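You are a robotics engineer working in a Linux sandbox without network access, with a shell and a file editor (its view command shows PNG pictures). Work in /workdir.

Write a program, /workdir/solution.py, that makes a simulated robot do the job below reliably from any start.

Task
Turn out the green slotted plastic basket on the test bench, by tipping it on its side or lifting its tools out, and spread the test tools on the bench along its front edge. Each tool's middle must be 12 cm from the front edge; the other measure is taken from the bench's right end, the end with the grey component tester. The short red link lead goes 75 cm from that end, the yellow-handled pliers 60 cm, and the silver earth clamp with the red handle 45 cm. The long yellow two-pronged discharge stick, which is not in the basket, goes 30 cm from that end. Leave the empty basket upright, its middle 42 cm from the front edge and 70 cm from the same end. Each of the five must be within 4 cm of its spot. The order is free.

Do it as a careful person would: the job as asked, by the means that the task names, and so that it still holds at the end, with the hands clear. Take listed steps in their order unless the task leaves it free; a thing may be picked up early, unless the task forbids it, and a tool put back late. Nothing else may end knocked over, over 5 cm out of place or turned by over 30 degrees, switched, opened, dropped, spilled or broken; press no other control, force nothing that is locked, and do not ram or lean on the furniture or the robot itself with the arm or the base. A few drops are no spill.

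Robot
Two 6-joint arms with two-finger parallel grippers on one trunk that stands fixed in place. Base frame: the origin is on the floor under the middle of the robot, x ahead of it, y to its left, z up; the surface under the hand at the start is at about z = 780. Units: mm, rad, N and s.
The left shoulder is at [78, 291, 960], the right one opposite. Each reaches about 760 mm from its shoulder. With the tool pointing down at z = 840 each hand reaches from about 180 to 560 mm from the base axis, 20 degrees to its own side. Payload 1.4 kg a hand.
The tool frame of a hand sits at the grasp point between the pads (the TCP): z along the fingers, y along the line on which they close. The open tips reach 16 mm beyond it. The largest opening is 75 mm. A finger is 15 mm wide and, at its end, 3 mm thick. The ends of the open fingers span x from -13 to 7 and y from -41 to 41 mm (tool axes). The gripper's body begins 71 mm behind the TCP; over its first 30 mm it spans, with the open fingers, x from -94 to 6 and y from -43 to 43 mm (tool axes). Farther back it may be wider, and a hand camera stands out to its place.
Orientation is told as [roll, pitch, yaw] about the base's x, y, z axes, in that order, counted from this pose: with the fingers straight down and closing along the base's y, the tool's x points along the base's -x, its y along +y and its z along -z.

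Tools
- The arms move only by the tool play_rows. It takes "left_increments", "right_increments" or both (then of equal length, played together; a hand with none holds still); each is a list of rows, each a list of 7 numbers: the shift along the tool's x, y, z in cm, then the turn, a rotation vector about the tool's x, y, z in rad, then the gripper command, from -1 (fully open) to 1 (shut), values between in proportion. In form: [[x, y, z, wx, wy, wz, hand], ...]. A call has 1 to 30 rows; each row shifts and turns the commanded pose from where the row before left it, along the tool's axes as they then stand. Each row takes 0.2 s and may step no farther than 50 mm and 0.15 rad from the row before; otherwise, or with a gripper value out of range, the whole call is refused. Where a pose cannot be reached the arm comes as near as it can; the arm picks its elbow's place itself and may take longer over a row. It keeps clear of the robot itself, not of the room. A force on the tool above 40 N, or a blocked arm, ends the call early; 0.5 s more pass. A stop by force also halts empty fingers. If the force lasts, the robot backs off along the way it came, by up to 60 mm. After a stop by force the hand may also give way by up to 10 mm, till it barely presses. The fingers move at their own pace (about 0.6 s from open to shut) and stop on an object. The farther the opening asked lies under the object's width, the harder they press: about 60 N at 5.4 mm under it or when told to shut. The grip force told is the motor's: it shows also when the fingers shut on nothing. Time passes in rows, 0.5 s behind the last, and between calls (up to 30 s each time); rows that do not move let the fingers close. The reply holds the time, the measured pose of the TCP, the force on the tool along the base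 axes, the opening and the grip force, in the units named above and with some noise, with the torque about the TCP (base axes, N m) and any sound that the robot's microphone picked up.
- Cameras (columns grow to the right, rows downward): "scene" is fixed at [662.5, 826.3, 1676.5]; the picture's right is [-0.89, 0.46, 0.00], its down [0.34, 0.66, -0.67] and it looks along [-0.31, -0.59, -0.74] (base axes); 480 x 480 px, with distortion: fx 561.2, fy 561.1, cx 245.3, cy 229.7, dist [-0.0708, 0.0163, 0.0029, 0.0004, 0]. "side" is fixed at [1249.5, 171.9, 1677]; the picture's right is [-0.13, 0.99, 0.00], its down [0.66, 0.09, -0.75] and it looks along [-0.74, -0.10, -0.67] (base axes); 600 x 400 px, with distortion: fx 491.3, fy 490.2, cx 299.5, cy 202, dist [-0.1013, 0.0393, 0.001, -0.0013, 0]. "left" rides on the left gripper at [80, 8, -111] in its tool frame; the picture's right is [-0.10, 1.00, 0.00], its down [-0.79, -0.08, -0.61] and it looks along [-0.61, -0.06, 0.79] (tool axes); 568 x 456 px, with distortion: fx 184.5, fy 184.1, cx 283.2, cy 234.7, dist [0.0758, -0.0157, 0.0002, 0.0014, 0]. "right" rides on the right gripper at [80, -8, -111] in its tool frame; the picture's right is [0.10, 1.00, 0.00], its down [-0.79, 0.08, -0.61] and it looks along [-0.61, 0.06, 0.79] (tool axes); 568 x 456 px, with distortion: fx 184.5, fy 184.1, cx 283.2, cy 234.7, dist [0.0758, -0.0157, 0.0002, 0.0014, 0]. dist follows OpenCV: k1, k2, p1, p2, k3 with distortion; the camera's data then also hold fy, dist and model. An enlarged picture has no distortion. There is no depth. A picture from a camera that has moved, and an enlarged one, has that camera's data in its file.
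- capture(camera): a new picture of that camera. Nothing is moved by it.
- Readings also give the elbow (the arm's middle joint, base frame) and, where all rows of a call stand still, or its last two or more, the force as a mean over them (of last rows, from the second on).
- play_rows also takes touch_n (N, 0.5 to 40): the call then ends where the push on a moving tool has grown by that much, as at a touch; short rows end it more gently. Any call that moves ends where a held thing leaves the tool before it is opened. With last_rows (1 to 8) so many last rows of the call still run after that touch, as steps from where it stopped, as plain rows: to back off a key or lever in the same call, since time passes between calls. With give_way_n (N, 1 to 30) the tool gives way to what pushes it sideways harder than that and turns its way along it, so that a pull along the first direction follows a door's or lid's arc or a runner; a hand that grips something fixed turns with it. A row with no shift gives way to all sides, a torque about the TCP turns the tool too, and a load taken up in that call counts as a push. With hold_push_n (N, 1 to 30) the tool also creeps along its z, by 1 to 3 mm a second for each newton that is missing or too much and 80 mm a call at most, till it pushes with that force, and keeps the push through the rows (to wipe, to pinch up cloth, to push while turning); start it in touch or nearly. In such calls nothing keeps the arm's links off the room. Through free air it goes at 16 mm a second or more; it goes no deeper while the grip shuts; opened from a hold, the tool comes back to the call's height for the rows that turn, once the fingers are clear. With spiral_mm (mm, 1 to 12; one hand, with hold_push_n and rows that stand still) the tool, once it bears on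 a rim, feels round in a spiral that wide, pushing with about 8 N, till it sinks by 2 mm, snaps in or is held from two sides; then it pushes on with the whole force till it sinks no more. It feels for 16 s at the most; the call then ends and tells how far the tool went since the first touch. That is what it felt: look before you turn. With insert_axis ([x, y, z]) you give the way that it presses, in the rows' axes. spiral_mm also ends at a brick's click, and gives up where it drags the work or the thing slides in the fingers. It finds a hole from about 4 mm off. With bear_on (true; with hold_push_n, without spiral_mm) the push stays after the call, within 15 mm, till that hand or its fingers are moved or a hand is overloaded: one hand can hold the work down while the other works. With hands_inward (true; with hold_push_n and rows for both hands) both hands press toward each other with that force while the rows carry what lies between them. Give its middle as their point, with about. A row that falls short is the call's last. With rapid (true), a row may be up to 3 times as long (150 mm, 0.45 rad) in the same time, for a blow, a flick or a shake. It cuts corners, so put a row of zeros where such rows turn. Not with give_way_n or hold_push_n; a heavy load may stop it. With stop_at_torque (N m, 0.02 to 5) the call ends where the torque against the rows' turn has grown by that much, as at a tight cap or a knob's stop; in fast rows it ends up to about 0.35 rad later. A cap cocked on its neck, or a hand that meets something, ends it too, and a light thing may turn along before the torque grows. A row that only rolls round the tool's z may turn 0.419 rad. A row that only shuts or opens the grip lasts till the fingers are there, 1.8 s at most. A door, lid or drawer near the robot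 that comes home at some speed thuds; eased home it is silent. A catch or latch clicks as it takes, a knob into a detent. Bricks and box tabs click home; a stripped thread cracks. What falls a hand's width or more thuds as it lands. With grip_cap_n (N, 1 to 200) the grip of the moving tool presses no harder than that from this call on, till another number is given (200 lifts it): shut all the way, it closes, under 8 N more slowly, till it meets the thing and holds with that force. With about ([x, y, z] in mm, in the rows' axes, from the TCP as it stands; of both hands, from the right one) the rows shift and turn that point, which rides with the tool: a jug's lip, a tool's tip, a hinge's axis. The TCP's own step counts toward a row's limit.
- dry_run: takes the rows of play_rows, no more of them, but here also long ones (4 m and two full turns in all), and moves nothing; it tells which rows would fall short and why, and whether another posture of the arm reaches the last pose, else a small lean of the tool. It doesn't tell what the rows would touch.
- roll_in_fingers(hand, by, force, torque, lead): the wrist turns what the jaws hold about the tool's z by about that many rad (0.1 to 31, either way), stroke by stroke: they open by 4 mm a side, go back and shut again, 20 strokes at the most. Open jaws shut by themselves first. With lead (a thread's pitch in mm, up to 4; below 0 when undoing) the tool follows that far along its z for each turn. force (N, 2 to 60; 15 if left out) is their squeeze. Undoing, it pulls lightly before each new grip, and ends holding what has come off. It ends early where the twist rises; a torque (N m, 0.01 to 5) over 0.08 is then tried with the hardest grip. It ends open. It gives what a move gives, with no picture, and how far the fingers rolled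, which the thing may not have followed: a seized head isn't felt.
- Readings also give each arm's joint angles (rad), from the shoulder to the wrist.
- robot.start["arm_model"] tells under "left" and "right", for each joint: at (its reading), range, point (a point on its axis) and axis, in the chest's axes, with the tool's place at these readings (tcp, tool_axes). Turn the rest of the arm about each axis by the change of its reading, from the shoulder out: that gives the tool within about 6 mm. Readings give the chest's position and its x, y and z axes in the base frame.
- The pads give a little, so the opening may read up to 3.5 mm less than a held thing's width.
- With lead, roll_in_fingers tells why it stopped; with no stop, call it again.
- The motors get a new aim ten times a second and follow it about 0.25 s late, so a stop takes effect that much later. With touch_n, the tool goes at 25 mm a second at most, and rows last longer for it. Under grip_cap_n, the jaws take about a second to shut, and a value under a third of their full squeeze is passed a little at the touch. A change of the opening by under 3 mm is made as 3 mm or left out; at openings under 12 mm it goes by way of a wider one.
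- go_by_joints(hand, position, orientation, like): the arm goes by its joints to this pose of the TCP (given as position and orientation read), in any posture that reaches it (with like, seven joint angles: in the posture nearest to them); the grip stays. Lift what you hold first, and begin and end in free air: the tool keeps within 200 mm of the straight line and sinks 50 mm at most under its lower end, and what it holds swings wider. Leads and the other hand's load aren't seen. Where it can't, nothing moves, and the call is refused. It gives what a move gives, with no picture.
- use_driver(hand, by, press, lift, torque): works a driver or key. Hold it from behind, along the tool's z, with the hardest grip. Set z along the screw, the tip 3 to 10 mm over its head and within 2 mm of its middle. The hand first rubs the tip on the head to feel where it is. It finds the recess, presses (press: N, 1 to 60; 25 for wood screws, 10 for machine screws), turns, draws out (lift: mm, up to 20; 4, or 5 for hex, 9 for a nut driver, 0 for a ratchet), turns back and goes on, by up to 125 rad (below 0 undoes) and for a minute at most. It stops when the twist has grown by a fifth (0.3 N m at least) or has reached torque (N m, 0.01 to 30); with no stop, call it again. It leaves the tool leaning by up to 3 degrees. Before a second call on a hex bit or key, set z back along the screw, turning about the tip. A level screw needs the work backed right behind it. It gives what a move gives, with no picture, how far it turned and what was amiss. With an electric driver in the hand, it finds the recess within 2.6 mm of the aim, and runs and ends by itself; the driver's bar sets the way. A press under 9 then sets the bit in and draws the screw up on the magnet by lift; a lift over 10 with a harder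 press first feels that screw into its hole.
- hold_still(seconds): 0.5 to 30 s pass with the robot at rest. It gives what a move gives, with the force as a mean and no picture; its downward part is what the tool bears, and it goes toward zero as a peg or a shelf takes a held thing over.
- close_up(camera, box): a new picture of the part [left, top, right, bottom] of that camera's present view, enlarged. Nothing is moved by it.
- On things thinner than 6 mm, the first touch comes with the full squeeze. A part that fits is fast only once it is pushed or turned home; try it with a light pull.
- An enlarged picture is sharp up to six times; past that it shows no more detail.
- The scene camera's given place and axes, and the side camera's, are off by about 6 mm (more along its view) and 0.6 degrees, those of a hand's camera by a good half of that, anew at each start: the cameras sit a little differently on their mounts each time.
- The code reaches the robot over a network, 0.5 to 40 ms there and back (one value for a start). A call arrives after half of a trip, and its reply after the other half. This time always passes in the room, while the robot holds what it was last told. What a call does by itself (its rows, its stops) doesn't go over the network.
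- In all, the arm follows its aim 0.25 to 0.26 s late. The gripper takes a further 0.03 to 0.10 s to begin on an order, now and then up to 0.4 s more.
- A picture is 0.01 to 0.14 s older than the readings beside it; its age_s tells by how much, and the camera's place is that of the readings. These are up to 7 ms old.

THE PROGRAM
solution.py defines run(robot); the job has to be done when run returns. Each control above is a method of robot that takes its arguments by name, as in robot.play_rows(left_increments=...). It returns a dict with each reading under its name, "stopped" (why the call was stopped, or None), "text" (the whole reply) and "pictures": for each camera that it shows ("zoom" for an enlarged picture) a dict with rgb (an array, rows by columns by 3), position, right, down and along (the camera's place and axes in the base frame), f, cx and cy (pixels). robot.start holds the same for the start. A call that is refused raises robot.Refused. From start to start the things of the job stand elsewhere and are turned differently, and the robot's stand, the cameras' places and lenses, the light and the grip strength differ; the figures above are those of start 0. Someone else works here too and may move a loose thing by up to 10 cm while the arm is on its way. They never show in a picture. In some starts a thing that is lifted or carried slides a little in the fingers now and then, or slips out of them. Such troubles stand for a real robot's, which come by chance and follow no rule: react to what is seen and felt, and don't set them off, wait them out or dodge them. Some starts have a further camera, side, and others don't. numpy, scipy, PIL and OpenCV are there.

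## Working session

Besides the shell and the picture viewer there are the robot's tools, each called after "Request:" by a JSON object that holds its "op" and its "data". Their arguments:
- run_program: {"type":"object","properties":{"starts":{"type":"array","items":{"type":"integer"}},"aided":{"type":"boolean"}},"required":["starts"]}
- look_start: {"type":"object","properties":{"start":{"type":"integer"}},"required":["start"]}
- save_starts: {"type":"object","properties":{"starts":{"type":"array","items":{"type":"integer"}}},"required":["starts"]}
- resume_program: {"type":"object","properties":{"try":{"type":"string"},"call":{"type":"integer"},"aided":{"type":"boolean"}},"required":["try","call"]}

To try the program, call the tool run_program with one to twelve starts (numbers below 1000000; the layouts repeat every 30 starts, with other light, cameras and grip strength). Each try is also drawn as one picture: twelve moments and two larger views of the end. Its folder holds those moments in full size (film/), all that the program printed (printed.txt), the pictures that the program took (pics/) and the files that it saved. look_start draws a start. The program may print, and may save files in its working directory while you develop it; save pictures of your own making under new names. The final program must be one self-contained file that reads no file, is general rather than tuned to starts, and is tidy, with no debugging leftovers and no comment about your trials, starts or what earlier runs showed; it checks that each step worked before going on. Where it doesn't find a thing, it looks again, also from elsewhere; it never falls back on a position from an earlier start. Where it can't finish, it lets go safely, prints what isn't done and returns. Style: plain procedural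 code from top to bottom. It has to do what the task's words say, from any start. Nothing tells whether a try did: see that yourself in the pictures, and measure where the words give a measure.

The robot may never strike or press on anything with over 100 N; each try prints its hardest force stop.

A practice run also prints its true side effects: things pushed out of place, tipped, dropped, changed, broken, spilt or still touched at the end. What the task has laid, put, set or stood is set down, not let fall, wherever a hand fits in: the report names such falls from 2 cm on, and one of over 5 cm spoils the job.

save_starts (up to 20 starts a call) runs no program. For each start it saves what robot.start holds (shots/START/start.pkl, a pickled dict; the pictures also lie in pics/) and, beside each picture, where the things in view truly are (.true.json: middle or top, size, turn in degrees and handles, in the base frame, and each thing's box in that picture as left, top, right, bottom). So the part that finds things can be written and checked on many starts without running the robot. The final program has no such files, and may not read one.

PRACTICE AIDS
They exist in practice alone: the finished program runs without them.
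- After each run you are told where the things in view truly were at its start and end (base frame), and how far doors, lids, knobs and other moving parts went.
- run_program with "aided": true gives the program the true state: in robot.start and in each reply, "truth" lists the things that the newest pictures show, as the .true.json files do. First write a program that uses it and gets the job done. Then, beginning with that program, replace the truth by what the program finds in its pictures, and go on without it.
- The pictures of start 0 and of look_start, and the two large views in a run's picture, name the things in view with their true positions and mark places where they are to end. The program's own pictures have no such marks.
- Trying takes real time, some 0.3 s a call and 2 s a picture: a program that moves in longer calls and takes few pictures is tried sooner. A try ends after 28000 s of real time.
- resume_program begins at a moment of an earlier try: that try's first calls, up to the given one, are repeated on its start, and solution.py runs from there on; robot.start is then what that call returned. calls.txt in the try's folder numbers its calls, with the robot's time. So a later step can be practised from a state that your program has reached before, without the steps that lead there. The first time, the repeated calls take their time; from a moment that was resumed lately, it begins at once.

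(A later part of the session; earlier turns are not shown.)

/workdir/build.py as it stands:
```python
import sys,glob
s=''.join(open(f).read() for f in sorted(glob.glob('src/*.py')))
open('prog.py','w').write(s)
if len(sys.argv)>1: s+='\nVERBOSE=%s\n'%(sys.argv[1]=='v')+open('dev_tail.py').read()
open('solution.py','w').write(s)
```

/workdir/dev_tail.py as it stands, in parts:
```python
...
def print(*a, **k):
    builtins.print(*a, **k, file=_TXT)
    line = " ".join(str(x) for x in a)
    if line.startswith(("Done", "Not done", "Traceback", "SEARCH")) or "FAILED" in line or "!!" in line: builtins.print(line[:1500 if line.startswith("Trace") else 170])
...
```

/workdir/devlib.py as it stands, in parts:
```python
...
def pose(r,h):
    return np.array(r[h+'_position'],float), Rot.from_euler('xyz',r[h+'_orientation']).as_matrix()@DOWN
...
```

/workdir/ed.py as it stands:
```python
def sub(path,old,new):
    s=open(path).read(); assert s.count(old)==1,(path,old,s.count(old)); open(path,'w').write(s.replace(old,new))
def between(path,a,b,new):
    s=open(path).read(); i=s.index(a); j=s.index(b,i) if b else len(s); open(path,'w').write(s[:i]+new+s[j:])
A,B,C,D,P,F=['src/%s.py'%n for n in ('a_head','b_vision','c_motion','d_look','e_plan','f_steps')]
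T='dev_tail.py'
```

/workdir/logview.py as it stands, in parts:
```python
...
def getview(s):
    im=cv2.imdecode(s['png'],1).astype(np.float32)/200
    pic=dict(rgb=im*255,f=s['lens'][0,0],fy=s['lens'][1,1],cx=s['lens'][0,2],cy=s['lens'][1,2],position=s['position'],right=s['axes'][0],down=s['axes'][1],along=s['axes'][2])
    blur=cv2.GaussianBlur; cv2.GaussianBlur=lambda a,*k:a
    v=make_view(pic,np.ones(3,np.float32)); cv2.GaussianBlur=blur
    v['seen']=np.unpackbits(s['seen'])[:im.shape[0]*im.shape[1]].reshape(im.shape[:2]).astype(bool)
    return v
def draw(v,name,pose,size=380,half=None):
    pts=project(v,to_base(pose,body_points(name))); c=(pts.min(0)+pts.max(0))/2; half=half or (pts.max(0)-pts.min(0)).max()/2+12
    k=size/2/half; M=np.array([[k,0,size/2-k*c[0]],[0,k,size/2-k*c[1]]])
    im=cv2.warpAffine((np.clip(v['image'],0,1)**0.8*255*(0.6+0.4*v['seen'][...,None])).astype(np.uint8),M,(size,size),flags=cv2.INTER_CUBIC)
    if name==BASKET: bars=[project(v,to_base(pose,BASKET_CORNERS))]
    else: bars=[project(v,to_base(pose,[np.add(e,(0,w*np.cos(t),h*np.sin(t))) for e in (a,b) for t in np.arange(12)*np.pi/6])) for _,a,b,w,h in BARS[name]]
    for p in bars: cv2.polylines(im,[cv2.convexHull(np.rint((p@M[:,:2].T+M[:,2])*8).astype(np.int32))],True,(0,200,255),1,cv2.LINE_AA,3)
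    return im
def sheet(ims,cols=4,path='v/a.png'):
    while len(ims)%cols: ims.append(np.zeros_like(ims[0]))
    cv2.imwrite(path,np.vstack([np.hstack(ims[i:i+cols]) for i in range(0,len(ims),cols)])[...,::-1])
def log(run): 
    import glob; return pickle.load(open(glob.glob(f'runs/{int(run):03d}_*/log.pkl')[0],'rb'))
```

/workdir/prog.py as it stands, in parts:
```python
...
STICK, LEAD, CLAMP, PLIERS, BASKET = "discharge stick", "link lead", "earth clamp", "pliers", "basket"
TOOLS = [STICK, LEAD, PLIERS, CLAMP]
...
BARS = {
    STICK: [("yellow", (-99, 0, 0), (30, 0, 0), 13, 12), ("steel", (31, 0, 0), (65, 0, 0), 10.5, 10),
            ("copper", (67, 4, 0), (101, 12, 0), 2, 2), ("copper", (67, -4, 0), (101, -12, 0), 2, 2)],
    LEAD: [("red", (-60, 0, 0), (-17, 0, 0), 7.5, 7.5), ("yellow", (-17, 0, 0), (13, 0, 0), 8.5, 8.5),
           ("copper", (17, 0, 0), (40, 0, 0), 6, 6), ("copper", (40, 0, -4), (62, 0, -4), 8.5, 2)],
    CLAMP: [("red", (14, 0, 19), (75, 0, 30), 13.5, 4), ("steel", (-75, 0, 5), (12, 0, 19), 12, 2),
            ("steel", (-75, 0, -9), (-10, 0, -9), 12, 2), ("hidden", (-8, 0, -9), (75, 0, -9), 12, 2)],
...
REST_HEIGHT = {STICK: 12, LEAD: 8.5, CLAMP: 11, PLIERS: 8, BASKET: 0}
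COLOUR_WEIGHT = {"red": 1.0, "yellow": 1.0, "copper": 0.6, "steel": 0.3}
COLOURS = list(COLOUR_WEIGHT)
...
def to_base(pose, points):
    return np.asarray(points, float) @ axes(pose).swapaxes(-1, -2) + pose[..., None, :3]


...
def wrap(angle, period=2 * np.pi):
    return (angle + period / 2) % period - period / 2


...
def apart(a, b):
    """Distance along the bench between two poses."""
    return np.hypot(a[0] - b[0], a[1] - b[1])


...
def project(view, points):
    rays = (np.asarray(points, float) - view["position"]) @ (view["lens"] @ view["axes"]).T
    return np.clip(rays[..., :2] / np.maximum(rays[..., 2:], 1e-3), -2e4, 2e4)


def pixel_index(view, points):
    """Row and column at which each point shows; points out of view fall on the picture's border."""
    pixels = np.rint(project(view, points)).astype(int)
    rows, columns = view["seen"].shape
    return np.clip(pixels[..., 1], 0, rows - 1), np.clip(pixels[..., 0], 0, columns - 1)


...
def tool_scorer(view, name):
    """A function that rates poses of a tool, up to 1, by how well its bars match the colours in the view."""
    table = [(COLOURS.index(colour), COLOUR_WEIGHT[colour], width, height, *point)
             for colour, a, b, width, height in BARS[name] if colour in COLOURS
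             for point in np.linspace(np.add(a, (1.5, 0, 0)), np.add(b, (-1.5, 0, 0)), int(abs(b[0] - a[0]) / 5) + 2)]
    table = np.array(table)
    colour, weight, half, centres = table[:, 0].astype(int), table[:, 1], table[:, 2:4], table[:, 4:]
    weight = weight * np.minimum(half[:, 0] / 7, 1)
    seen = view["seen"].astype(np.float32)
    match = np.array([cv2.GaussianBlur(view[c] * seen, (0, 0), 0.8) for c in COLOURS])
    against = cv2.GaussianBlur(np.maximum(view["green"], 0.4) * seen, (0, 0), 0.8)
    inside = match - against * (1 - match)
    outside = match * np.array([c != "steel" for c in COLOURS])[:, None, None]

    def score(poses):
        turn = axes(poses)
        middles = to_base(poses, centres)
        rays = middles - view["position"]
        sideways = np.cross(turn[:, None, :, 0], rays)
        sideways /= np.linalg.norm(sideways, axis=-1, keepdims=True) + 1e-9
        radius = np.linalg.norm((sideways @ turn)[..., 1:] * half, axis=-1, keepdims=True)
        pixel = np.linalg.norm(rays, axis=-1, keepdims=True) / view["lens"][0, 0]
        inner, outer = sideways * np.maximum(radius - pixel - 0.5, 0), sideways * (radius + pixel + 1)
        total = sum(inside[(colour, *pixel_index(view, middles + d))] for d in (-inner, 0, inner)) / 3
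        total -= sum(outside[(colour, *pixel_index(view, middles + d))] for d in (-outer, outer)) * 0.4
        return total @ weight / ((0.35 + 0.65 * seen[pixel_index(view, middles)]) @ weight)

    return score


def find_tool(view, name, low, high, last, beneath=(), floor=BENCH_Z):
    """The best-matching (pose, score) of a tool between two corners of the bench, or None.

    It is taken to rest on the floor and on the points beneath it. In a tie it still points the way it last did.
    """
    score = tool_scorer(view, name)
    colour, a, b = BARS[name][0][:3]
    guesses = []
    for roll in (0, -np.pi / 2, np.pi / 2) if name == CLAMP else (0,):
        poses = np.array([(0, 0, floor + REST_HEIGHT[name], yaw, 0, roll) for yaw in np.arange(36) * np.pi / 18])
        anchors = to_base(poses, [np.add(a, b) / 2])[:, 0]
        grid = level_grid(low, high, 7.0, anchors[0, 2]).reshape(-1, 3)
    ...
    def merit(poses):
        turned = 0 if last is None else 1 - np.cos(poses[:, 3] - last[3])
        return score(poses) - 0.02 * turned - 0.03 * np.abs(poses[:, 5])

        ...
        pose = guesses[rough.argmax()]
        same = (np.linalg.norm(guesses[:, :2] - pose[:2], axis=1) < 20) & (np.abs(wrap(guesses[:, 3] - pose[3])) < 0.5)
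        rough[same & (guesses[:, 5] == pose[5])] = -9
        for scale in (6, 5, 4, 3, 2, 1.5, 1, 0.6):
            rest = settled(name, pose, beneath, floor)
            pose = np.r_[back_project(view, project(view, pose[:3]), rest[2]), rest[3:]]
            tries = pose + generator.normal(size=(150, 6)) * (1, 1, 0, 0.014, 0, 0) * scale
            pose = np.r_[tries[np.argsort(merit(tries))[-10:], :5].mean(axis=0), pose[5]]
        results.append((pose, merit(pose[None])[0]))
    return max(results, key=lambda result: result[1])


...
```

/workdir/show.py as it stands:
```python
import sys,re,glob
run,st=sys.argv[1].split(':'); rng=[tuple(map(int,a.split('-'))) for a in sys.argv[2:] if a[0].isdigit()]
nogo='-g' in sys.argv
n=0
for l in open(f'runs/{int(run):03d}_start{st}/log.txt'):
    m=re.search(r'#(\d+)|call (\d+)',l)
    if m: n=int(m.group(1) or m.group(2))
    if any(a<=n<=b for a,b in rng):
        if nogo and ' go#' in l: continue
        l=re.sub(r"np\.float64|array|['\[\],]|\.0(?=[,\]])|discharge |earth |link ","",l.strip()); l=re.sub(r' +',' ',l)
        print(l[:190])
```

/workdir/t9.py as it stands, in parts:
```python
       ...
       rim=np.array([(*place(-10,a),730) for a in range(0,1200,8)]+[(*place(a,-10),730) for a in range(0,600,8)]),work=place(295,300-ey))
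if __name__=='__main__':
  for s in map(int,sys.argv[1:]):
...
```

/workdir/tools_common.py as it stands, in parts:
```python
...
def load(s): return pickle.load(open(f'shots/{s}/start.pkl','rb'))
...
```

View /workdir/runs/006_start3/film.png

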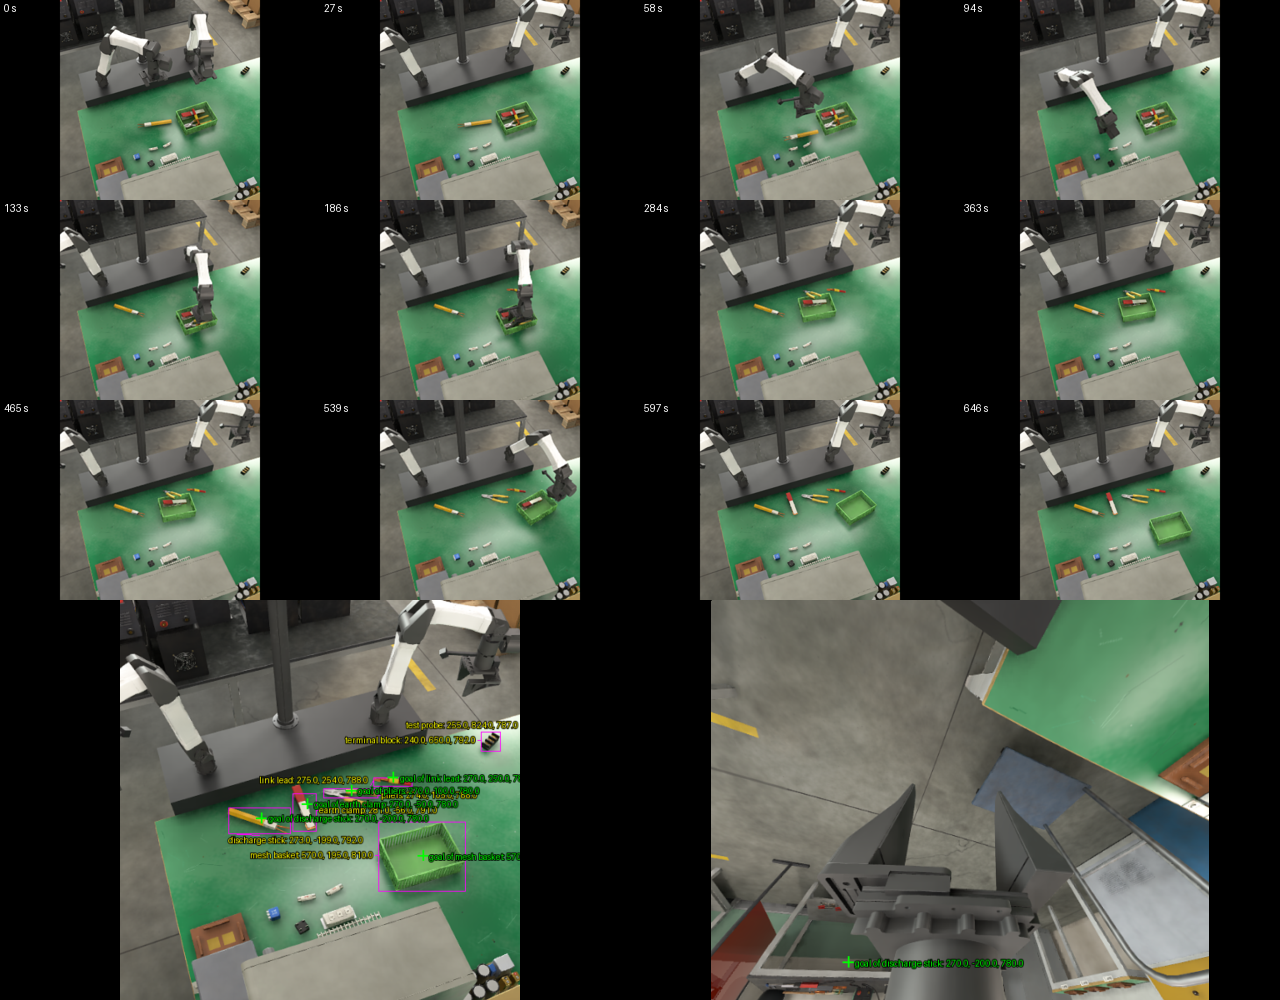

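```bash
cd /workdir && python3 show.py 6:3 101-124; grep -h "take#.*pliers OK\|plan pliers" runs/006_start*/log.txt runs/004*/printed.txt | cut -c1-130 | head -20; ls runs/006_start3/ runs/006_start3/film; ls runs/006_start3/pics | head -80 | tr '\n' ' '
```

```text
find#101 lead zoom ((276 251 788 | 237 0 0) 0.8) true (275 254 788 -123 0)
survey #101 t=165 basket stick lead clutter 521 {stick: 6 lead: 6 clamp: 9999 pliers: 9999 basket: 106}
plan pliers (left grasp (497 107 799 | 451 9 -6) open (48.0) cost 3.5 total 3.5 thing (270 100 788 | 180 0 0) release (227 100 796 | 360 9 0)) 0.4s
go#102 left (475 150 923 | 91 0 -0) lag -1.1 0.4 2.6 F -6.8 1.4 -2.8 open 74.9
find#103 basket near ((481 151 780 | -87 0 0) ( 0.07 -0.01 -1.74)) true (481 150 810 -90 0)
find#103 clamp near ((441 148 794 | 274 0 0) 0.77) true (441 150 794 -90 0)
find#103 pliers near ((502 151 791 | 273 0 0) 0.85) true (493 149 791 -90 1)
plan pliers (left grasp (504 108 799 | 453 9 -6) open (48.0) cost 3.4 total 3.4 thing (270 100 788 | 180 0 0) release (227 100 796 | 360 9 0)) 0.3s
go#104 left (499 121 879 | 93 12 -6) lag 2.1 -1.2 7.9 F 0.7 0.8 2.3 open 48.0
go#105 left (498 120 850 | 94 12 -4) lag 1.6 0.2 6.2 F 1.1 0.5 2.1 open 48.0
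find#106 pliers near ((501 152 791 | 273 0 0) 0.83) true (493 149 791 -90 1)
go#107 left (498 119 838 | 94 12 -4) lag 1.7 1.1 4.4 F 2 -0.3 0.9 open 30.1
go#108 left (500 117 830 | 93 13 -5) lag 2.6 2. 6.1 F -0.4 0.2 1.8 open 30.1
go#109 left (499 114 827 | 93 13 -5) lag 2. 0.8 5.9 F 0.6 0.3 2 open 48.0
go#110 left (498 114 811 | 93 12 -4) lag -1.2 2. 2.5 F -6.3 1.8 1.2 open 48.0
go#111 left (500 111 807 | 93 12 -5) lag -2.8 2.7 5.2 F -4.8 1.7 2.7 open 48.0
go#112 left (500 111 807 | 93 12 -5) lag -2.5 2.6 9.8 F -2.8 1.3 3.2 open 48.0
go#113 left (502 110 807 | 93 12 -5) lag -1.1 1.5 14.6 F -2.4 1 5.8 open 48.0
go#114 left (502 110 808 | 93 12 -5) lag -1.1 1.7 2.1 F -5.9 1.4 1.1 open 48.0
lower#114 to 787 touched True (502 110 808 | 93 12 -5)
go#115 left (502 110 808 | 93 12 -5) lag -1.1 1.2 2.2 F -3.9 1 0.8 open 29.8
take#115 pliers OK opening 29.8 at (502 110 808 | 93 12 -5) wanted (502 110 801 | 453 12 -5)
way z 888 888 888 888 888 888 888 888 887 887 887 887 887 887 887 887 887 887 886 886 886 886 876 876 876 876 876 875 0.3s
go#116 left (490 112 875 | 93 12 -3) lag -6.5 2.5 -15.8 F -0.5 0.5 -4.8 open 27.8
go#117 left (236 95 880 | -0 8 -5) lag 8.3 -5.2 2.9 F 3.1 0.6 1.8 open 26.6
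!! call 118 stopped in row 4 (left hand): the held thing left the tool; the commanded pose is now the measured one stopped in row 4 (left hand): the held thing left the tool; the commanded p
go#118 left (221 103 834 | -1 10 -1) lag 0. 0. 0. F 0.3 -1 0 open 0.0
go#119 left (222 103 833 | -1 10 -1) lag 1. -0.4 4.6 F -0.3 0.4 3.9 open 0.0
go#120 left (222 102 833 | -1 10 -1) lag 1.1 -0.9 9.1 F -0.5 1.3 7.6 open 0.0
go#121 left (222 102 832 | -1 10 -1) lag 1.2 -0.9 13.3 F -1.7 1.5 10.2 open 0.0
go#122 left (221 103 833 | -1 10 -1) lag 0.4 -0.3 2.3 F -0.2 -0.3 2 open 0.0
lower#122 to 771 touched True (221 103 833 | -1 10 -1)
go#123 left (222 104 834 | -0 10 -0) lag 1.3 0.1 2.7 F 1.2 -0.3 2.4 open 43.5
deliver#123 pliers OK
go#124 left (221 105 914 | -0 10 -0) lag -0.3 1.8 -5.8 F 0.5 -0.1 -2.5 open 43.5
  plan pliers ('left', 'grasp', '(523 69 799 | 451 17 -6)', 'open', np.float64(48.0), 'cost 4.3 total 4.6', 'thing', '(326 91 788 
  plan pliers ('left', 'grasp', '(514 62 799 | 446 0 0)', 'open', np.float64(48.0), 'cost 2.9 total 3.9', 'thing', '(318 91 788 | 
  take#92 pliers OK opening 27.2 at (515 62 806 | 86 3 -1) wanted (516 61 806 | 446 3 -2)
  plan pliers ('left', 'grasp', '(520 231 799 | 450 0 -6)', 'open', np.float64(60.0), 'cost 3.1 total 3.1', 'thing', '(323 96 788 
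  plan pliers ('left', 'grasp', '(517 229 799 | 447 0 0)', 'open', np.float64(48.0), 'cost 2.7 total 2.7', 'thing', '(323 96 788 |
  take#100 pliers OK opening 27.7 at (518 229 800 | 86 0 -2) wanted (519 230 796 | 446 0 -2)
  plan pliers ('left', 'grasp', '(565 109 799 | 451 0 -6)', 'open', np.float64(60.0), 'cost 2.9 total 2.9', 'thing', '(301 117 788
  plan pliers ('left', 'grasp', '(566 103 799 | 451 0 -6)', 'open', np.float64(48.0), 'cost 3.2 total 3.2', 'thing', '(301 117 788
  take#218 pliers OK opening 24.6 at (564 105 800 | 90 1 -1) wanted (565 105 797 | 450 1 -2)
  plan pliers ('right', 'grasp', '(246 137 796 | 358 0 0)', 'open', np.float64(60.0), 'cost 2.0 total 2.0', 'thing', '(301 117 788
  plan pliers ('right', 'grasp', '(268 94 796 | 360 0 0)', 'open', np.float64(60.0), 'cost 1.7 total 1.7', 'thing', '(301 117 788 
  plan pliers ('right', 'grasp', '(266 94 796 | 359 0 0)', 'open', np.float64(60.0), 'cost 1.7 total 1.7', 'thing', '(301 117 788 
  take#254 pliers OK opening 25.8 at (266 98 798 | -1 0 -0) wanted (267 99 796 | 359 0 0)
  plan pliers ('left', 'grasp', '(236 155 796 | 361 0 0)', 'open', np.float64(60.0), 'cost 2.1 total 2.1', 'thing', '(301 117 788 
  plan pliers ('left', 'grasp', '(245 133 796 | 364 0 0)', 'open', np.float64(60.0), 'cost 1.7 total 1.7', 'thing', '(301 117 788 
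  take#289 pliers OK opening 23.5 at (249 134 796 | 3 0 0) wanted (248 134 796 | 363 0 0)
  plan pliers ('left', 'grasp', '(497 107 799 | 451 9 -6)', 'open', np.float64(48.0), 'cost 3.5 total 3.5', 'thing', '(270 100 788
  plan pliers ('left', 'grasp', '(504 108 799 | 453 9 -6)', 'open', np.float64(48.0), 'cost 3.4 total 3.4', 'thing', '(270 100 788
  take#115 pliers OK opening 29.8 at (502 110 808 | 93 12 -5) wanted (502 110 801 | 453 12 -5)
  plan pliers ('left', 'grasp', '(526 68 795 | 272 -17 0)', 'open', np.float64(40.0), 'cost 5.1 total 5.1', 'thing', '(326 91 788 
runs/006_start3/:
calls.txt
film
film.png
log.pkl
log.txt
pics
printed.txt
solution.py

runs/006_start3/film:
00_0s.png
01_27s.png
02_58s.png
03_94s.png
04_133s.png
05_186s.png
06_284s.png
07_363s.png
08_465s.png
09_539s.png
10_597s.png
11_646s.png
000_left.json 000_left.png 000_right.json 000_right.png 000_scene.json 000_scene.png 000_side.json 000_side.png 004_scene.json 004_scene.png 005_zoom.json 005_zoom.png 006_side.json 006_side.png 007_zoom.json 007_zoom.png 010_left.json 010_left.png 013_scene.json 013_scene.png 014_zoom.json 014_zoom.png 015_side.json 015_side.png 016_zoom.json 016_zoom.png 017_scene.json 017_scene.png 018_scene.json 018_scene.png 019_zoom.json 019_zoom.png 020_zoom.json 020_zoom.png 021_zoom.json 021_zoom.png 022_side.json 022_side.png 023_zoom.json 023_zoom.png 024_zoom.json 024_zoom.png 028_right.json 028_right.png 033_right.json 033_right.png 036_right.json 036_right.png 041_scene.json 041_scene.png 042_zoom.json 042_zoom.png 043_zoom.json 043_zoom.png 046_right.json 046_right.png 049_right.json 049_right.png 078_scene.json 078_scene.png 079_zoom.json 079_zoom.png 080_zoom.json 080_zoom.png 081_zoom.json 081_zoom.png 082_side.json 082_side.png 083_zoom.json 083_zoom.png 086_left.json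 086_left.png 089_left.json 089_left.png 116_scene.json 116_scene.png 117_zoom.json 117_zoom.png 118_zoom.json 118_zoom.png 
```

```bash
cd /workdir && cat > t12.py <<'EOF'
from logview import *
ims=[]
def top(v,pose,z,k=3.6):
    g=np.stack(np.meshgrid(np.arange(-105,105,1/k),np.arange(50,-50,-1/k)),-1); P=to_base(np.r_[pose[:2],z,pose[3],0,0],np.c_[g.reshape(-1,2),np.zeros(g.size//2)])
    px=project(v,P).reshape(g.shape).astype(np.float32); im=(np.clip(cv2.remap(v['image'],px[...,0],px[...,1],cv2.INTER_CUBIC),0,1)**0.8*255).astype(np.uint8)
    for x in range(-100,101,20): cv2.line(im,(int((x+105)*k),0),(int((x+105)*k),15 if x else 400),(0,0,255),1); cv2.putText(im,str(x),(int((x+105)*k)+2,25),0,0.4,(0,0,0))
    for y in range(-40,41,10): cv2.line(im,(0,int((50-y)*k)),(15,int((50-y)*k)),(0,0,255),1)
    return im
if __name__=='__main__':
  for st,ns in ((14,(275,276,277,278,279,280,281,282,308)),(3,(106,132))):
    L=pickle.load(open(f'runs/006_start{st}/log.pkl','rb'))
    for e in L:
        if e[0]=='tool' and e[1] in ns and e[2]==PLIERS and (e[5] or e[8]['lens'][0,0]>800):
            v=getview(e[8]); ims.append(top(v,e[6][0],e[6][0][2]+3)); print(st,e[1])
  ims=ims[:4]
  sheet(ims,2)
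EOF
python3 t12.py
```

```text
14 276
14 279
14 308
3 106
```

View /workdir/v/a.png

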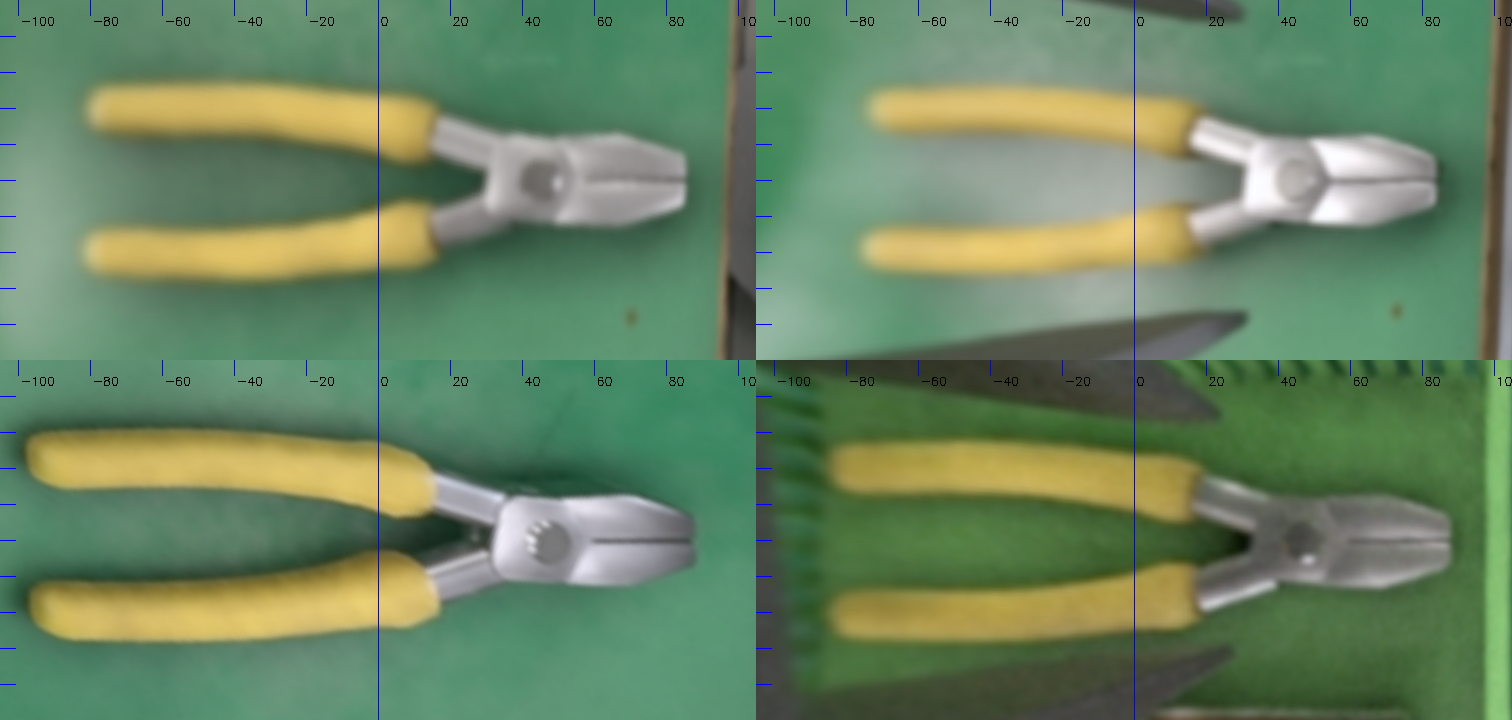

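```bash
cd /workdir && cat > t13.py <<'EOF'
from logview import *
from t12 import top
ims=[]
for name,picks in ((STICK,((14,(21,24,48,19)),)),(LEAD,((14,(173,175,180)),(3,(132,)))),(CLAMP,((14,(313,)),(11,(189,)),(0,None)))):
  for st,ns in picks:
    L=pickle.load(open(f'runs/006_start{st}/log.pkl','rb'))
    es=[e for e in L if e[0]=='tool' and e[2]==name and e[6] and (ns is None or e[1] in ns) and (e[5] or e[8]['lens'][0,0]>800)]
    if ns is None: es=[e for e in es if e[5]][-2:]
    for e in es:
        v=getview(e[8]); ims.append(top(v,e[6][0],e[6][0][2]+(22 if name==CLAMP else 0),2.4)); print(name,st,e[1],round(e[6][1],2))
sheet(ims,4)
EOF
python3 t13.py
```

```text
discharge stick 14 19 0.5
discharge stick 14 21 0.69
discharge stick 14 24 0.63
discharge stick 14 48 0.72
link lead 14 173 0.76
link lead 14 175 0.81
link lead 14 180 0.77
link lead 3 132 0.79
earth clamp 14 313 0.49
earth clamp 11 189 0.88
earth clamp 0 113 0.82
earth clamp 0 116 0.8
```

View /workdir/v/a.png

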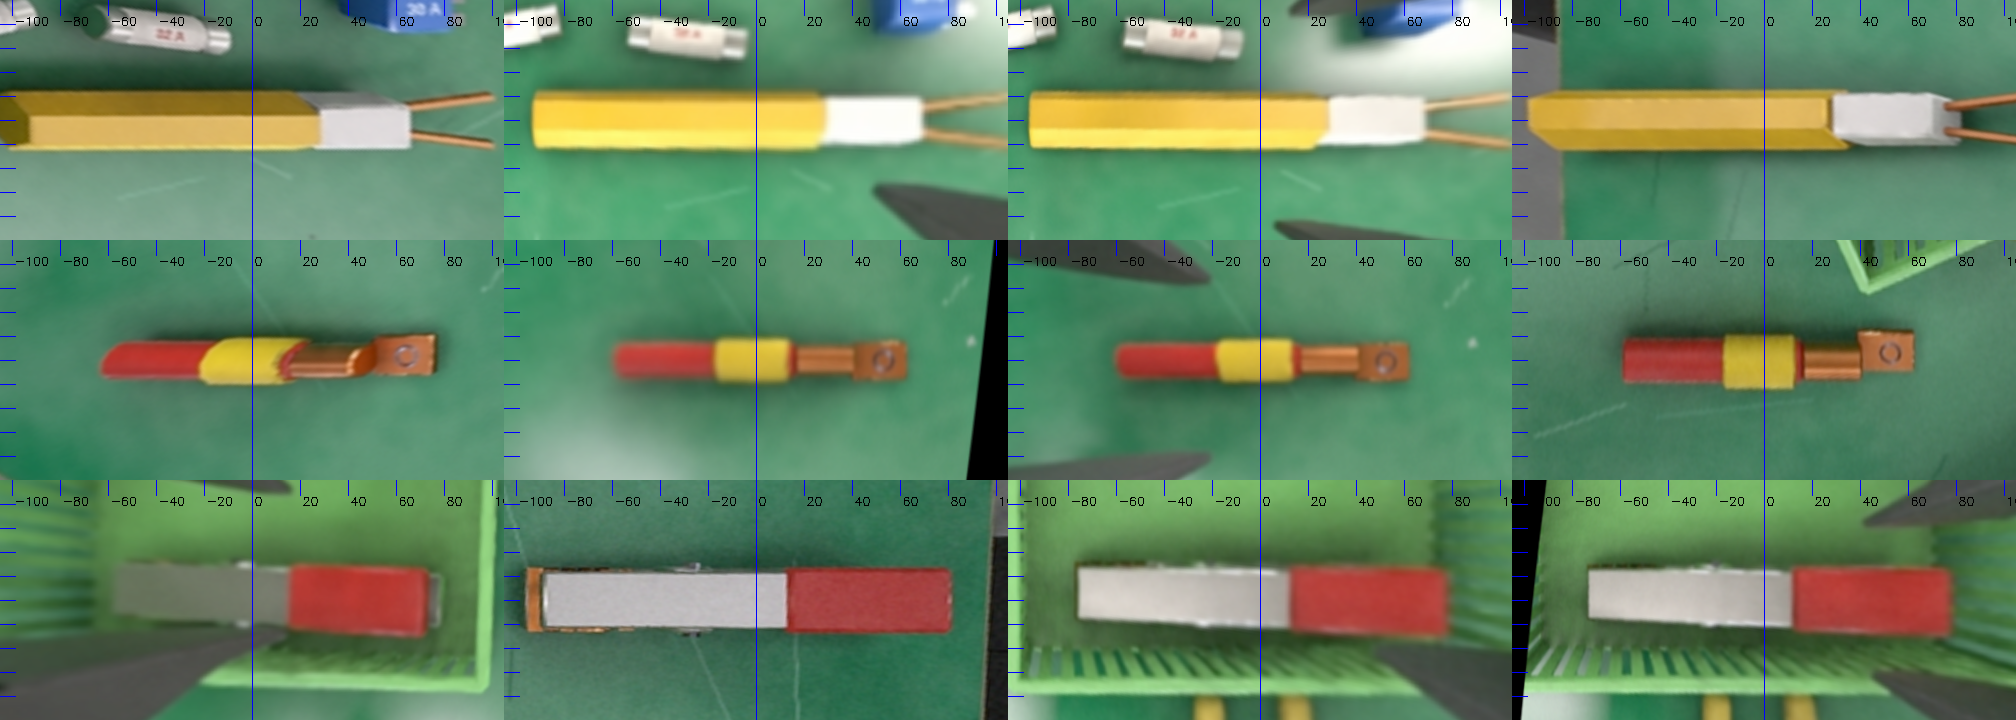

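```bash
cd /workdir && cat > e1.py <<'EOF'
from ed import *
sub(A,'''("yellow", (-99, 0, 0), (30, 0, 0), 13, 12), ("steel", (31, 0, 0), (65, 0, 0), 10.5, 10),
            ("copper", (67, 4, 0), (101, 12, 0), 2, 2), ("copper", (67, -4, 0), (101, -12, 0), 2, 2)]''','''("yellow", (-98, 0, 0), (28, 0, 0), 12, 11), ("steel", (29, 0, 0), (66, 0, 0), 10.5, 10),
            ("copper", (68, 4, 0), (101, 11, 0), 2, 2), ("copper", (68, -4, 0), (101, -11, 0), 2, 2)]''')
sub(A,'(-60, 0, 0), (-17, 0, 0), 7.5, 7.5)','(-60, 0, 0), (-17, 0, 0), 7.2, 7.2)')
sub(A,'''("red", (14, 0, 19), (75, 0, 30), 13.5, 4), ("steel", (-75, 0, 5), (12, 0, 19), 12, 2)''','''("red", (14, 0, 19), (75, 0, 30), 13, 4), ("steel", (-75, 0, 5), (12, 0, 19), 11.5, 2)''')
sub(B,'''    outside = match * np.array([c != "steel" for c in COLOURS])[:, None, None]
''','')
sub(B,'''        inner, outer = sideways * np.maximum(radius - pixel - 0.5, 0), sideways * (radius + pixel + 1)
        total = sum(inside[(colour, *pixel_index(view, middles + d))] for d in (-inner, 0, inner)) / 3
        total -= sum(outside[(colour, *pixel_index(view, middles + d))] for d in (-outer, outer)) * 0.4
''','''        inner, outer = sideways * np.maximum(0.9 * radius - pixel, 0), sideways * (radius + pixel + 1)
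        total = sum(inside[(colour, *pixel_index(view, middles + k * inner))] for k in (-1, -0.5, 0.5, 1)) / 4
        total -= sum(match[(colour, *pixel_index(view, middles + k * outer))] for k in (-1.3, -1, 1, 1.3)) / 4
''')
sub(A,'"steel": 0.3}','"steel": 0.5}')
EOF
python3 e1.py && python3 build.py v && cat > bench.py <<'EOF'
import sys,glob,inspect,prog
from logview import *
from multiprocessing import Pool
src=inspect.getsource(prog.find_tool).replace('def find_tool','def find_all').replace('return max(results, key=lambda result: result[1])','return results')
exec(src,prog.__dict__)
def load(pat):
    out=[]
    for f in sorted(glob.glob(f'runs/{pat}/log.pkl')):
        seen=set()
        for e in pickle.load(open(f,'rb')):
            if e[0]=='tool' and len(e)>9 and e[7]:
                kind='near' if e[5] else 'zoom' if e[8]['lens'][0,0]>800 else 'full'
                key=(e[2],kind,tuple(np.round(np.array(e[7][0])/4)),tuple(np.round(e[8]['position']/15)),tuple(np.round(e[8]['axes'][0],1)),round(e[4][0]-e[3][0]))
                if key not in seen: seen.add(key); out.append((f.split('/')[1],kind,e))
    return out
def one(a):
    f,kind,e=a; v=getview(e[8]); r=prog.find_all(v,e[2],e[3],e[4],None,e[10],e[11])
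    t,yaw,tilt=e[7]; good=[];bad=[]
    for p,s in r or []:
        d=apart(p,t); dy=abs(wrap(p[3]-np.radians(yaw)))
        if d<(42 if kind!='near' else 32) and dy<0.35: good.append((s,d))
        else: bad.append((s,d,dy))
    inview=bool(v['seen'][pixel_index(v,np.array(t))]) and (np.array(t[:2])>e[3]).all() and (np.array(t[:2])<e[4]).all()
    return f,e[1],e[2],kind,max(good,default=None),max(bad,default=None),inview,tilt,e[8]['position'][2]
if __name__=='__main__':
    E=[e for p in sys.argv[1:] for e in load(p)]; print(len(E))
    R=Pool(2).map(one,E,4); pickle.dump(R,open('bench.pkl','wb'))
    for name in TOOLS:
        for kind in ('full','zoom','near'):
            r=[x for x in R if x[2]==name and x[3]==kind]
            g=[x[4][0] for x in r if x[4] and x[7]<20]; b=[x[5][0] for x in r if x[5] and not x[4]]; m=[x[4][0]-x[5][0] for x in r if x[4] and x[5] and x[7]<20]
            q=lambda a,p: np.round(np.percentile(a,p),2) if len(a) else None
            print(name,kind,len(r),'true',q(g,[0,10,50,100]),'false',q(b,[50,90,100]),'margin',q(m,[0,10,50]))
    for x in R:
        if x[7]<20 and ((x[4] and x[5] and x[4][0]-x[5][0]<0.05) or (x[6] and not x[4]) or (x[4] and x[4][0]<0.4) or (not x[4] and x[5] and x[5][0]>0.35)): print(x[:4],x[4] and np.round(x[4],2),x[5] and np.round(x[5],2),x[6])
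EOF
time OMP_NUM_THREADS=1 python3 bench.py '006*'
```

```text
197
discharge stick full 22 true [0.74 0.74 0.76 0.81] false None margin [0.07 0.07 0.22]
discharge stick zoom 17 true [0.86 0.88 0.91 0.94] false None margin [0.19 0.21 0.36]
discharge stick near 33 true [0.66 0.73 0.82 0.9 ] false [-0.16 -0.13 -0.12] margin [-0.1  -0.03  0.16]
link lead full 7 true [0.7  0.7  0.73 0.78] false None margin [0.   0.01 0.95]
link lead zoom 7 true [0.83 0.83 0.86 0.9 ] false None margin [0.77 0.79 1.02]
link lead near 25 true [0.68 0.68 0.79 0.87] false None margin [0.62 0.71 0.78]
pliers full 11 true [0.8  0.8  0.85 0.87] false [0.28 0.28 0.29] margin [0.2  0.28 0.37]
pliers zoom 6 true [0.85 0.86 0.88 0.88] false None margin [0.55 0.57 0.61]
pliers near 32 true [0.74 0.76 0.85 0.91] false [-0.17  0.07  0.13] margin [0.36 0.46 0.5 ]
earth clamp full 5 true [0.54 0.59 0.77 0.8 ] false [-0.3  -0.29 -0.28] margin [0.24 0.32 0.66]
earth clamp zoom 3 true [0.55 0.59 0.72 0.91] false None margin [0.31 0.31 0.31]
earth clamp near 29 true [0.34 0.47 0.77 0.89] false [0.31 0.31 0.31] margin [0.05 0.37 0.61]
('006_start11', 19, 'discharge stick', 'near') [0.82 9.41] [ 0.84 64.81  3.1 ] True
('006_start11', 23, 'discharge stick', 'near') [ 0.79 10.63] [ 0.82 63.36  3.1 ] True
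('006_start11', 26, 'discharge stick', 'near') [0.69 5.58] [ 0.77 33.68  0.05] True
('006_start11', 33, 'discharge stick', 'near') [0.82 9.9 ] [ 0.86 66.85  3.1 ] True
('006_start11', 37, 'discharge stick', 'near') [ 0.81 10.49] [ 0.82 61.31  3.1 ] True
('006_start11', 161, 'discharge stick', 'near') [0.66 6.16] [ 0.76 35.07  0.05] True
('006_start14', 53, 'discharge stick', 'near') [ 0.77 10.03] [ 0.77 77.15  3.12] True
('006_start14', 147, 'link lead', 'full') [ 0.71 41.04] [ 0.71 42.41  0.  ] True
('006_start14', 172, 'link lead', 'full') [ 0.7  41.43] [ 0.68 42.52  0.  ] True
('006_start3', 193, 'earth clamp', 'near') [0.34 8.92] [  0.29 106.23   2.9 ] False
real	1m40.526s
user	3m13.570s
sys	0m2.957s
```

```bash
cd /workdir && cat > t14.py <<'EOF'
from bench import *
ims=[]
for a in sys.argv[1:]:
    run,st,n,name=a.split(':'); name={'s':STICK,'l':LEAD,'c':CLAMP,'p':PLIERS}[name]
    L=pickle.load(open(f'runs/{int(run):03d}_start{st}/log.pkl','rb'))
    for e in [e for e in L if e[0]=='tool' and e[1]==int(n) and e[2]==name][:1]:
        v=getview(e[8]); r=prog.find_all(v,e[2],e[3],e[4],None,e[10],e[11]); p,s=max(r,key=lambda x:x[1])
        ims.append(draw(v,name,p,330,half=130))
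        m=np.dstack([v['yellow']|v['steel']|v['red']|v['copper'],v['yellow']|v['steel']|v['bench']*0.3,v['steel']|v['copper']]).astype(np.float32) if 0 else (np.dstack([v['yellow']|v['steel']|v['red']|v['copper'],v['yellow']|v['steel'],v['steel']|v['copper']]).astype(np.float32)+0.3*v['green'][...,None]*np.array([0,1,0],np.float32))
        ims.append(draw(dict(v,image=m),name,p,330,half=130))
sheet(ims,4)
EOF
python3 t14.py 6:11:19:s 6:11:23:s 6:11:26:s 6:14:53:s
```

```text
(no output)
```

View /workdir/v/a.png

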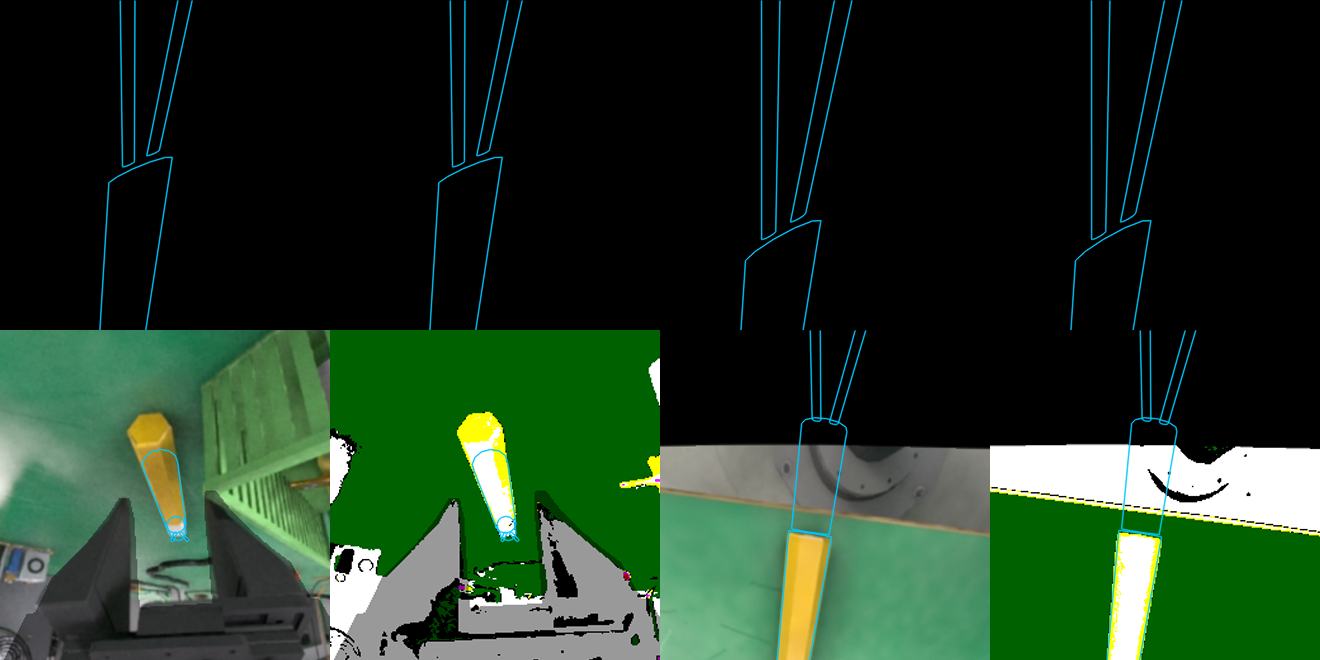

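```bash
cd /workdir && cat > e1.py <<'EOF'
from ed import *
sub(B,'''    """A function that rates poses of a tool, up to 1, by how well its bars match the colours in the view."""''',
'''    """A function that rates poses of a tool, up to 1, by how well its bars match the colours in the view.

    Parts out of sight count as unmatched, less the share that is excused.
    """''')
sub(B,'def score(poses):','def score(poses, excused=0.0):')
sub(B,'((0.35 + 0.65 * seen[pixel_index(view, middles)]) @ weight)','((1 - excused + excused * seen[pixel_index(view, middles)]) @ weight)')
sub(B,'''        turned = 0 if last is None else 1 - np.cos(poses[:, 3] - last[3])
        return score(poses) - 0.02 * turned - 0.03 * np.abs(poses[:, 5])''','''        shifted = 0 if last is None else np.minimum(np.linalg.norm(poses[:, :2] - last[:2], axis=1), 40)
        return score(poses) - 0.0015 * shifted - 0.03 * np.abs(poses[:, 5])''')
sub(B,'''        results.append((pose, merit(pose[None])[0]))
    return max(results, key=lambda result: result[1])''','''        results.append(pose)
    best = results[merit(np.array(results)).argmax()]
    return best, score(best[None], 0.6)[0]''')
sub(B,'In a tie it still points the way it last did.','In a tie it is taken to lie near its last pose.')
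s=open('bench.py').read()
s=s.replace(""".replace('return max(results, key=lambda result: result[1])','return results')""",""".replace('return best, score(best[None], 0.6)[0]','return [(p,merit(p[None])[0]) for p in results]')""")
open('bench.py','w').write(s)
EOF
python3 e1.py && python3 build.py v && time OMP_NUM_THREADS=1 python3 bench.py '006*'
```

```text
197
discharge stick full 22 true [0.74 0.74 0.76 0.81] false None margin [0.07 0.13 0.22]
discharge stick zoom 17 true [0.86 0.88 0.91 0.94] false None margin [0.19 0.21 0.36]
discharge stick near 33 true [0.44 0.69 0.79 0.91] false [-0.16 -0.13 -0.12] margin [-0.1   0.08  0.21]
link lead full 7 true [0.67 0.69 0.73 0.78] false None margin [0.   0.01 0.94]
link lead zoom 7 true [0.83 0.83 0.86 0.9 ] false None margin [0.77 0.79 1.02]
link lead near 25 true [0.68 0.68 0.79 0.87] false None margin [0.62 0.71 0.79]
pliers full 11 true [0.8  0.8  0.85 0.87] false [0.14 0.15 0.15] margin [0.3  0.34 0.39]
pliers zoom 6 true [0.85 0.86 0.88 0.88] false None margin [0.55 0.57 0.61]
pliers near 32 true [0.59 0.75 0.79 0.91] false [-0.08  0.02  0.05] margin [0.43 0.46 0.51]
earth clamp full 5 true [0.54 0.59 0.77 0.8 ] false [-0.26 -0.2  -0.19] margin [0.24 0.32 0.66]
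earth clamp zoom 3 true [0.55 0.59 0.72 0.91] false None margin [0.31 0.31 0.31]
earth clamp near 29 true [0.12 0.46 0.77 0.89] false [0.14 0.14 0.14] margin [-0.04  0.41  0.68]
('006_start11', 26, 'discharge stick', 'near') [0.69 5.58] [ 0.77 33.68  0.05] True
('006_start11', 161, 'discharge stick', 'near') [0.66 6.16] [ 0.76 35.07  0.05] True
('006_start14', 53, 'discharge stick', 'near') [ 0.77 10.03] [ 0.72 76.88  3.12] True
('006_start14', 147, 'link lead', 'full') [ 0.71 41.04] [ 0.71 42.41  0.  ] True
('006_start14', 172, 'link lead', 'full') [ 0.7  41.43] [ 0.68 42.52  0.  ] True
('006_start3', 193, 'earth clamp', 'near') [ 0.12 10.77] [  0.16 107.25   3.08] False
real	1m39.412s
user	3m11.622s
sys	0m2.861s
```

```bash
cd /workdir && cat > e1.py <<'EOF'
from ed import *
sub(B,'''        return total @ weight / ((1 - excused + excused * seen[pixel_index(view, middles)]) @ weight)
''','''        # The first bar's colour has to stop where that bar begins.
        onward = np.cross(sideways[:, 0], rays[:, 0])
        onward /= np.linalg.norm(onward, axis=-1, keepdims=True) + 1e-9
        face = np.linalg.norm((onward[:, None] @ turn)[:, 0, 1:] * half[0], axis=-1, keepdims=True)
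        overrun = match[(colour[0], *pixel_index(view, middles[:, 0] + onward * (face + pixel[:, 0] + 4)))]
        return total @ weight / ((1 - excused + excused * seen[pixel_index(view, middles)]) @ weight) - 0.2 * overrun
''')
EOF
python3 e1.py && python3 build.py v && python3 - <<'EOF'
import numpy as np
ax=np.array([1.,0,0]); ray=np.array([0.3,0,-1]); s=np.cross(ax,ray); print(np.cross(s,ray))
EOF
time OMP_NUM_THREADS=1 python3 bench.py '006*'
```

```text
[-1.   0.  -0.3]
197
discharge stick full 22 true [0.74 0.74 0.76 0.81] false None margin [0.07 0.13 0.23]
discharge stick zoom 17 true [0.86 0.88 0.9  0.94] false None margin [0.18 0.21 0.36]
discharge stick near 33 true [0.44 0.69 0.79 0.9 ] false [-0.17 -0.13 -0.12] margin [0.04 0.08 0.21]
link lead full 7 true [0.67 0.69 0.73 0.78] false None margin [0.   0.01 0.94]
link lead zoom 7 true [0.84 0.84 0.86 0.89] false None margin [0.01 0.47 1.03]
link lead near 25 true [0.67 0.68 0.79 0.88] false None margin [0.65 0.71 0.79]
pliers full 11 true [0.8  0.8  0.85 0.86] false [0.14 0.15 0.15] margin [0.31 0.35 0.4 ]
pliers zoom 6 true [0.84 0.85 0.86 0.88] false None margin [0.56 0.58 0.61]
pliers near 32 true [0.6  0.75 0.79 0.9 ] false [-0.16  0.02  0.05] margin [0.43 0.46 0.52]
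earth clamp full 5 true [0.54 0.59 0.77 0.8 ] false [-0.26 -0.2  -0.19] margin [0.23 0.32 0.66]
earth clamp zoom 3 true [0.55 0.59 0.72 0.9 ] false None margin [0.31 0.31 0.31]
earth clamp near 29 true [0.12 0.46 0.77 0.9 ] false [0.14 0.14 0.14] margin [-0.04  0.41  0.67]
('006_start14', 53, 'discharge stick', 'near') [0.77 9.69] [ 0.73 77.19  3.12] True
('006_start14', 147, 'link lead', 'full') [ 0.71 41.04] [ 0.71 42.41  0.  ] True
('006_start14', 148, 'link lead', 'zoom') [ 0.86 40.74] [ 0.86 42.11  0.  ] False
('006_start14', 172, 'link lead', 'full') [ 0.7  41.43] [ 0.68 42.52  0.  ] True
('006_start3', 193, 'earth clamp', 'near') [ 0.12 10.77] [  0.16 107.25   3.08] False
real	1m40.718s
user	3m12.223s
sys	0m3.234s
```

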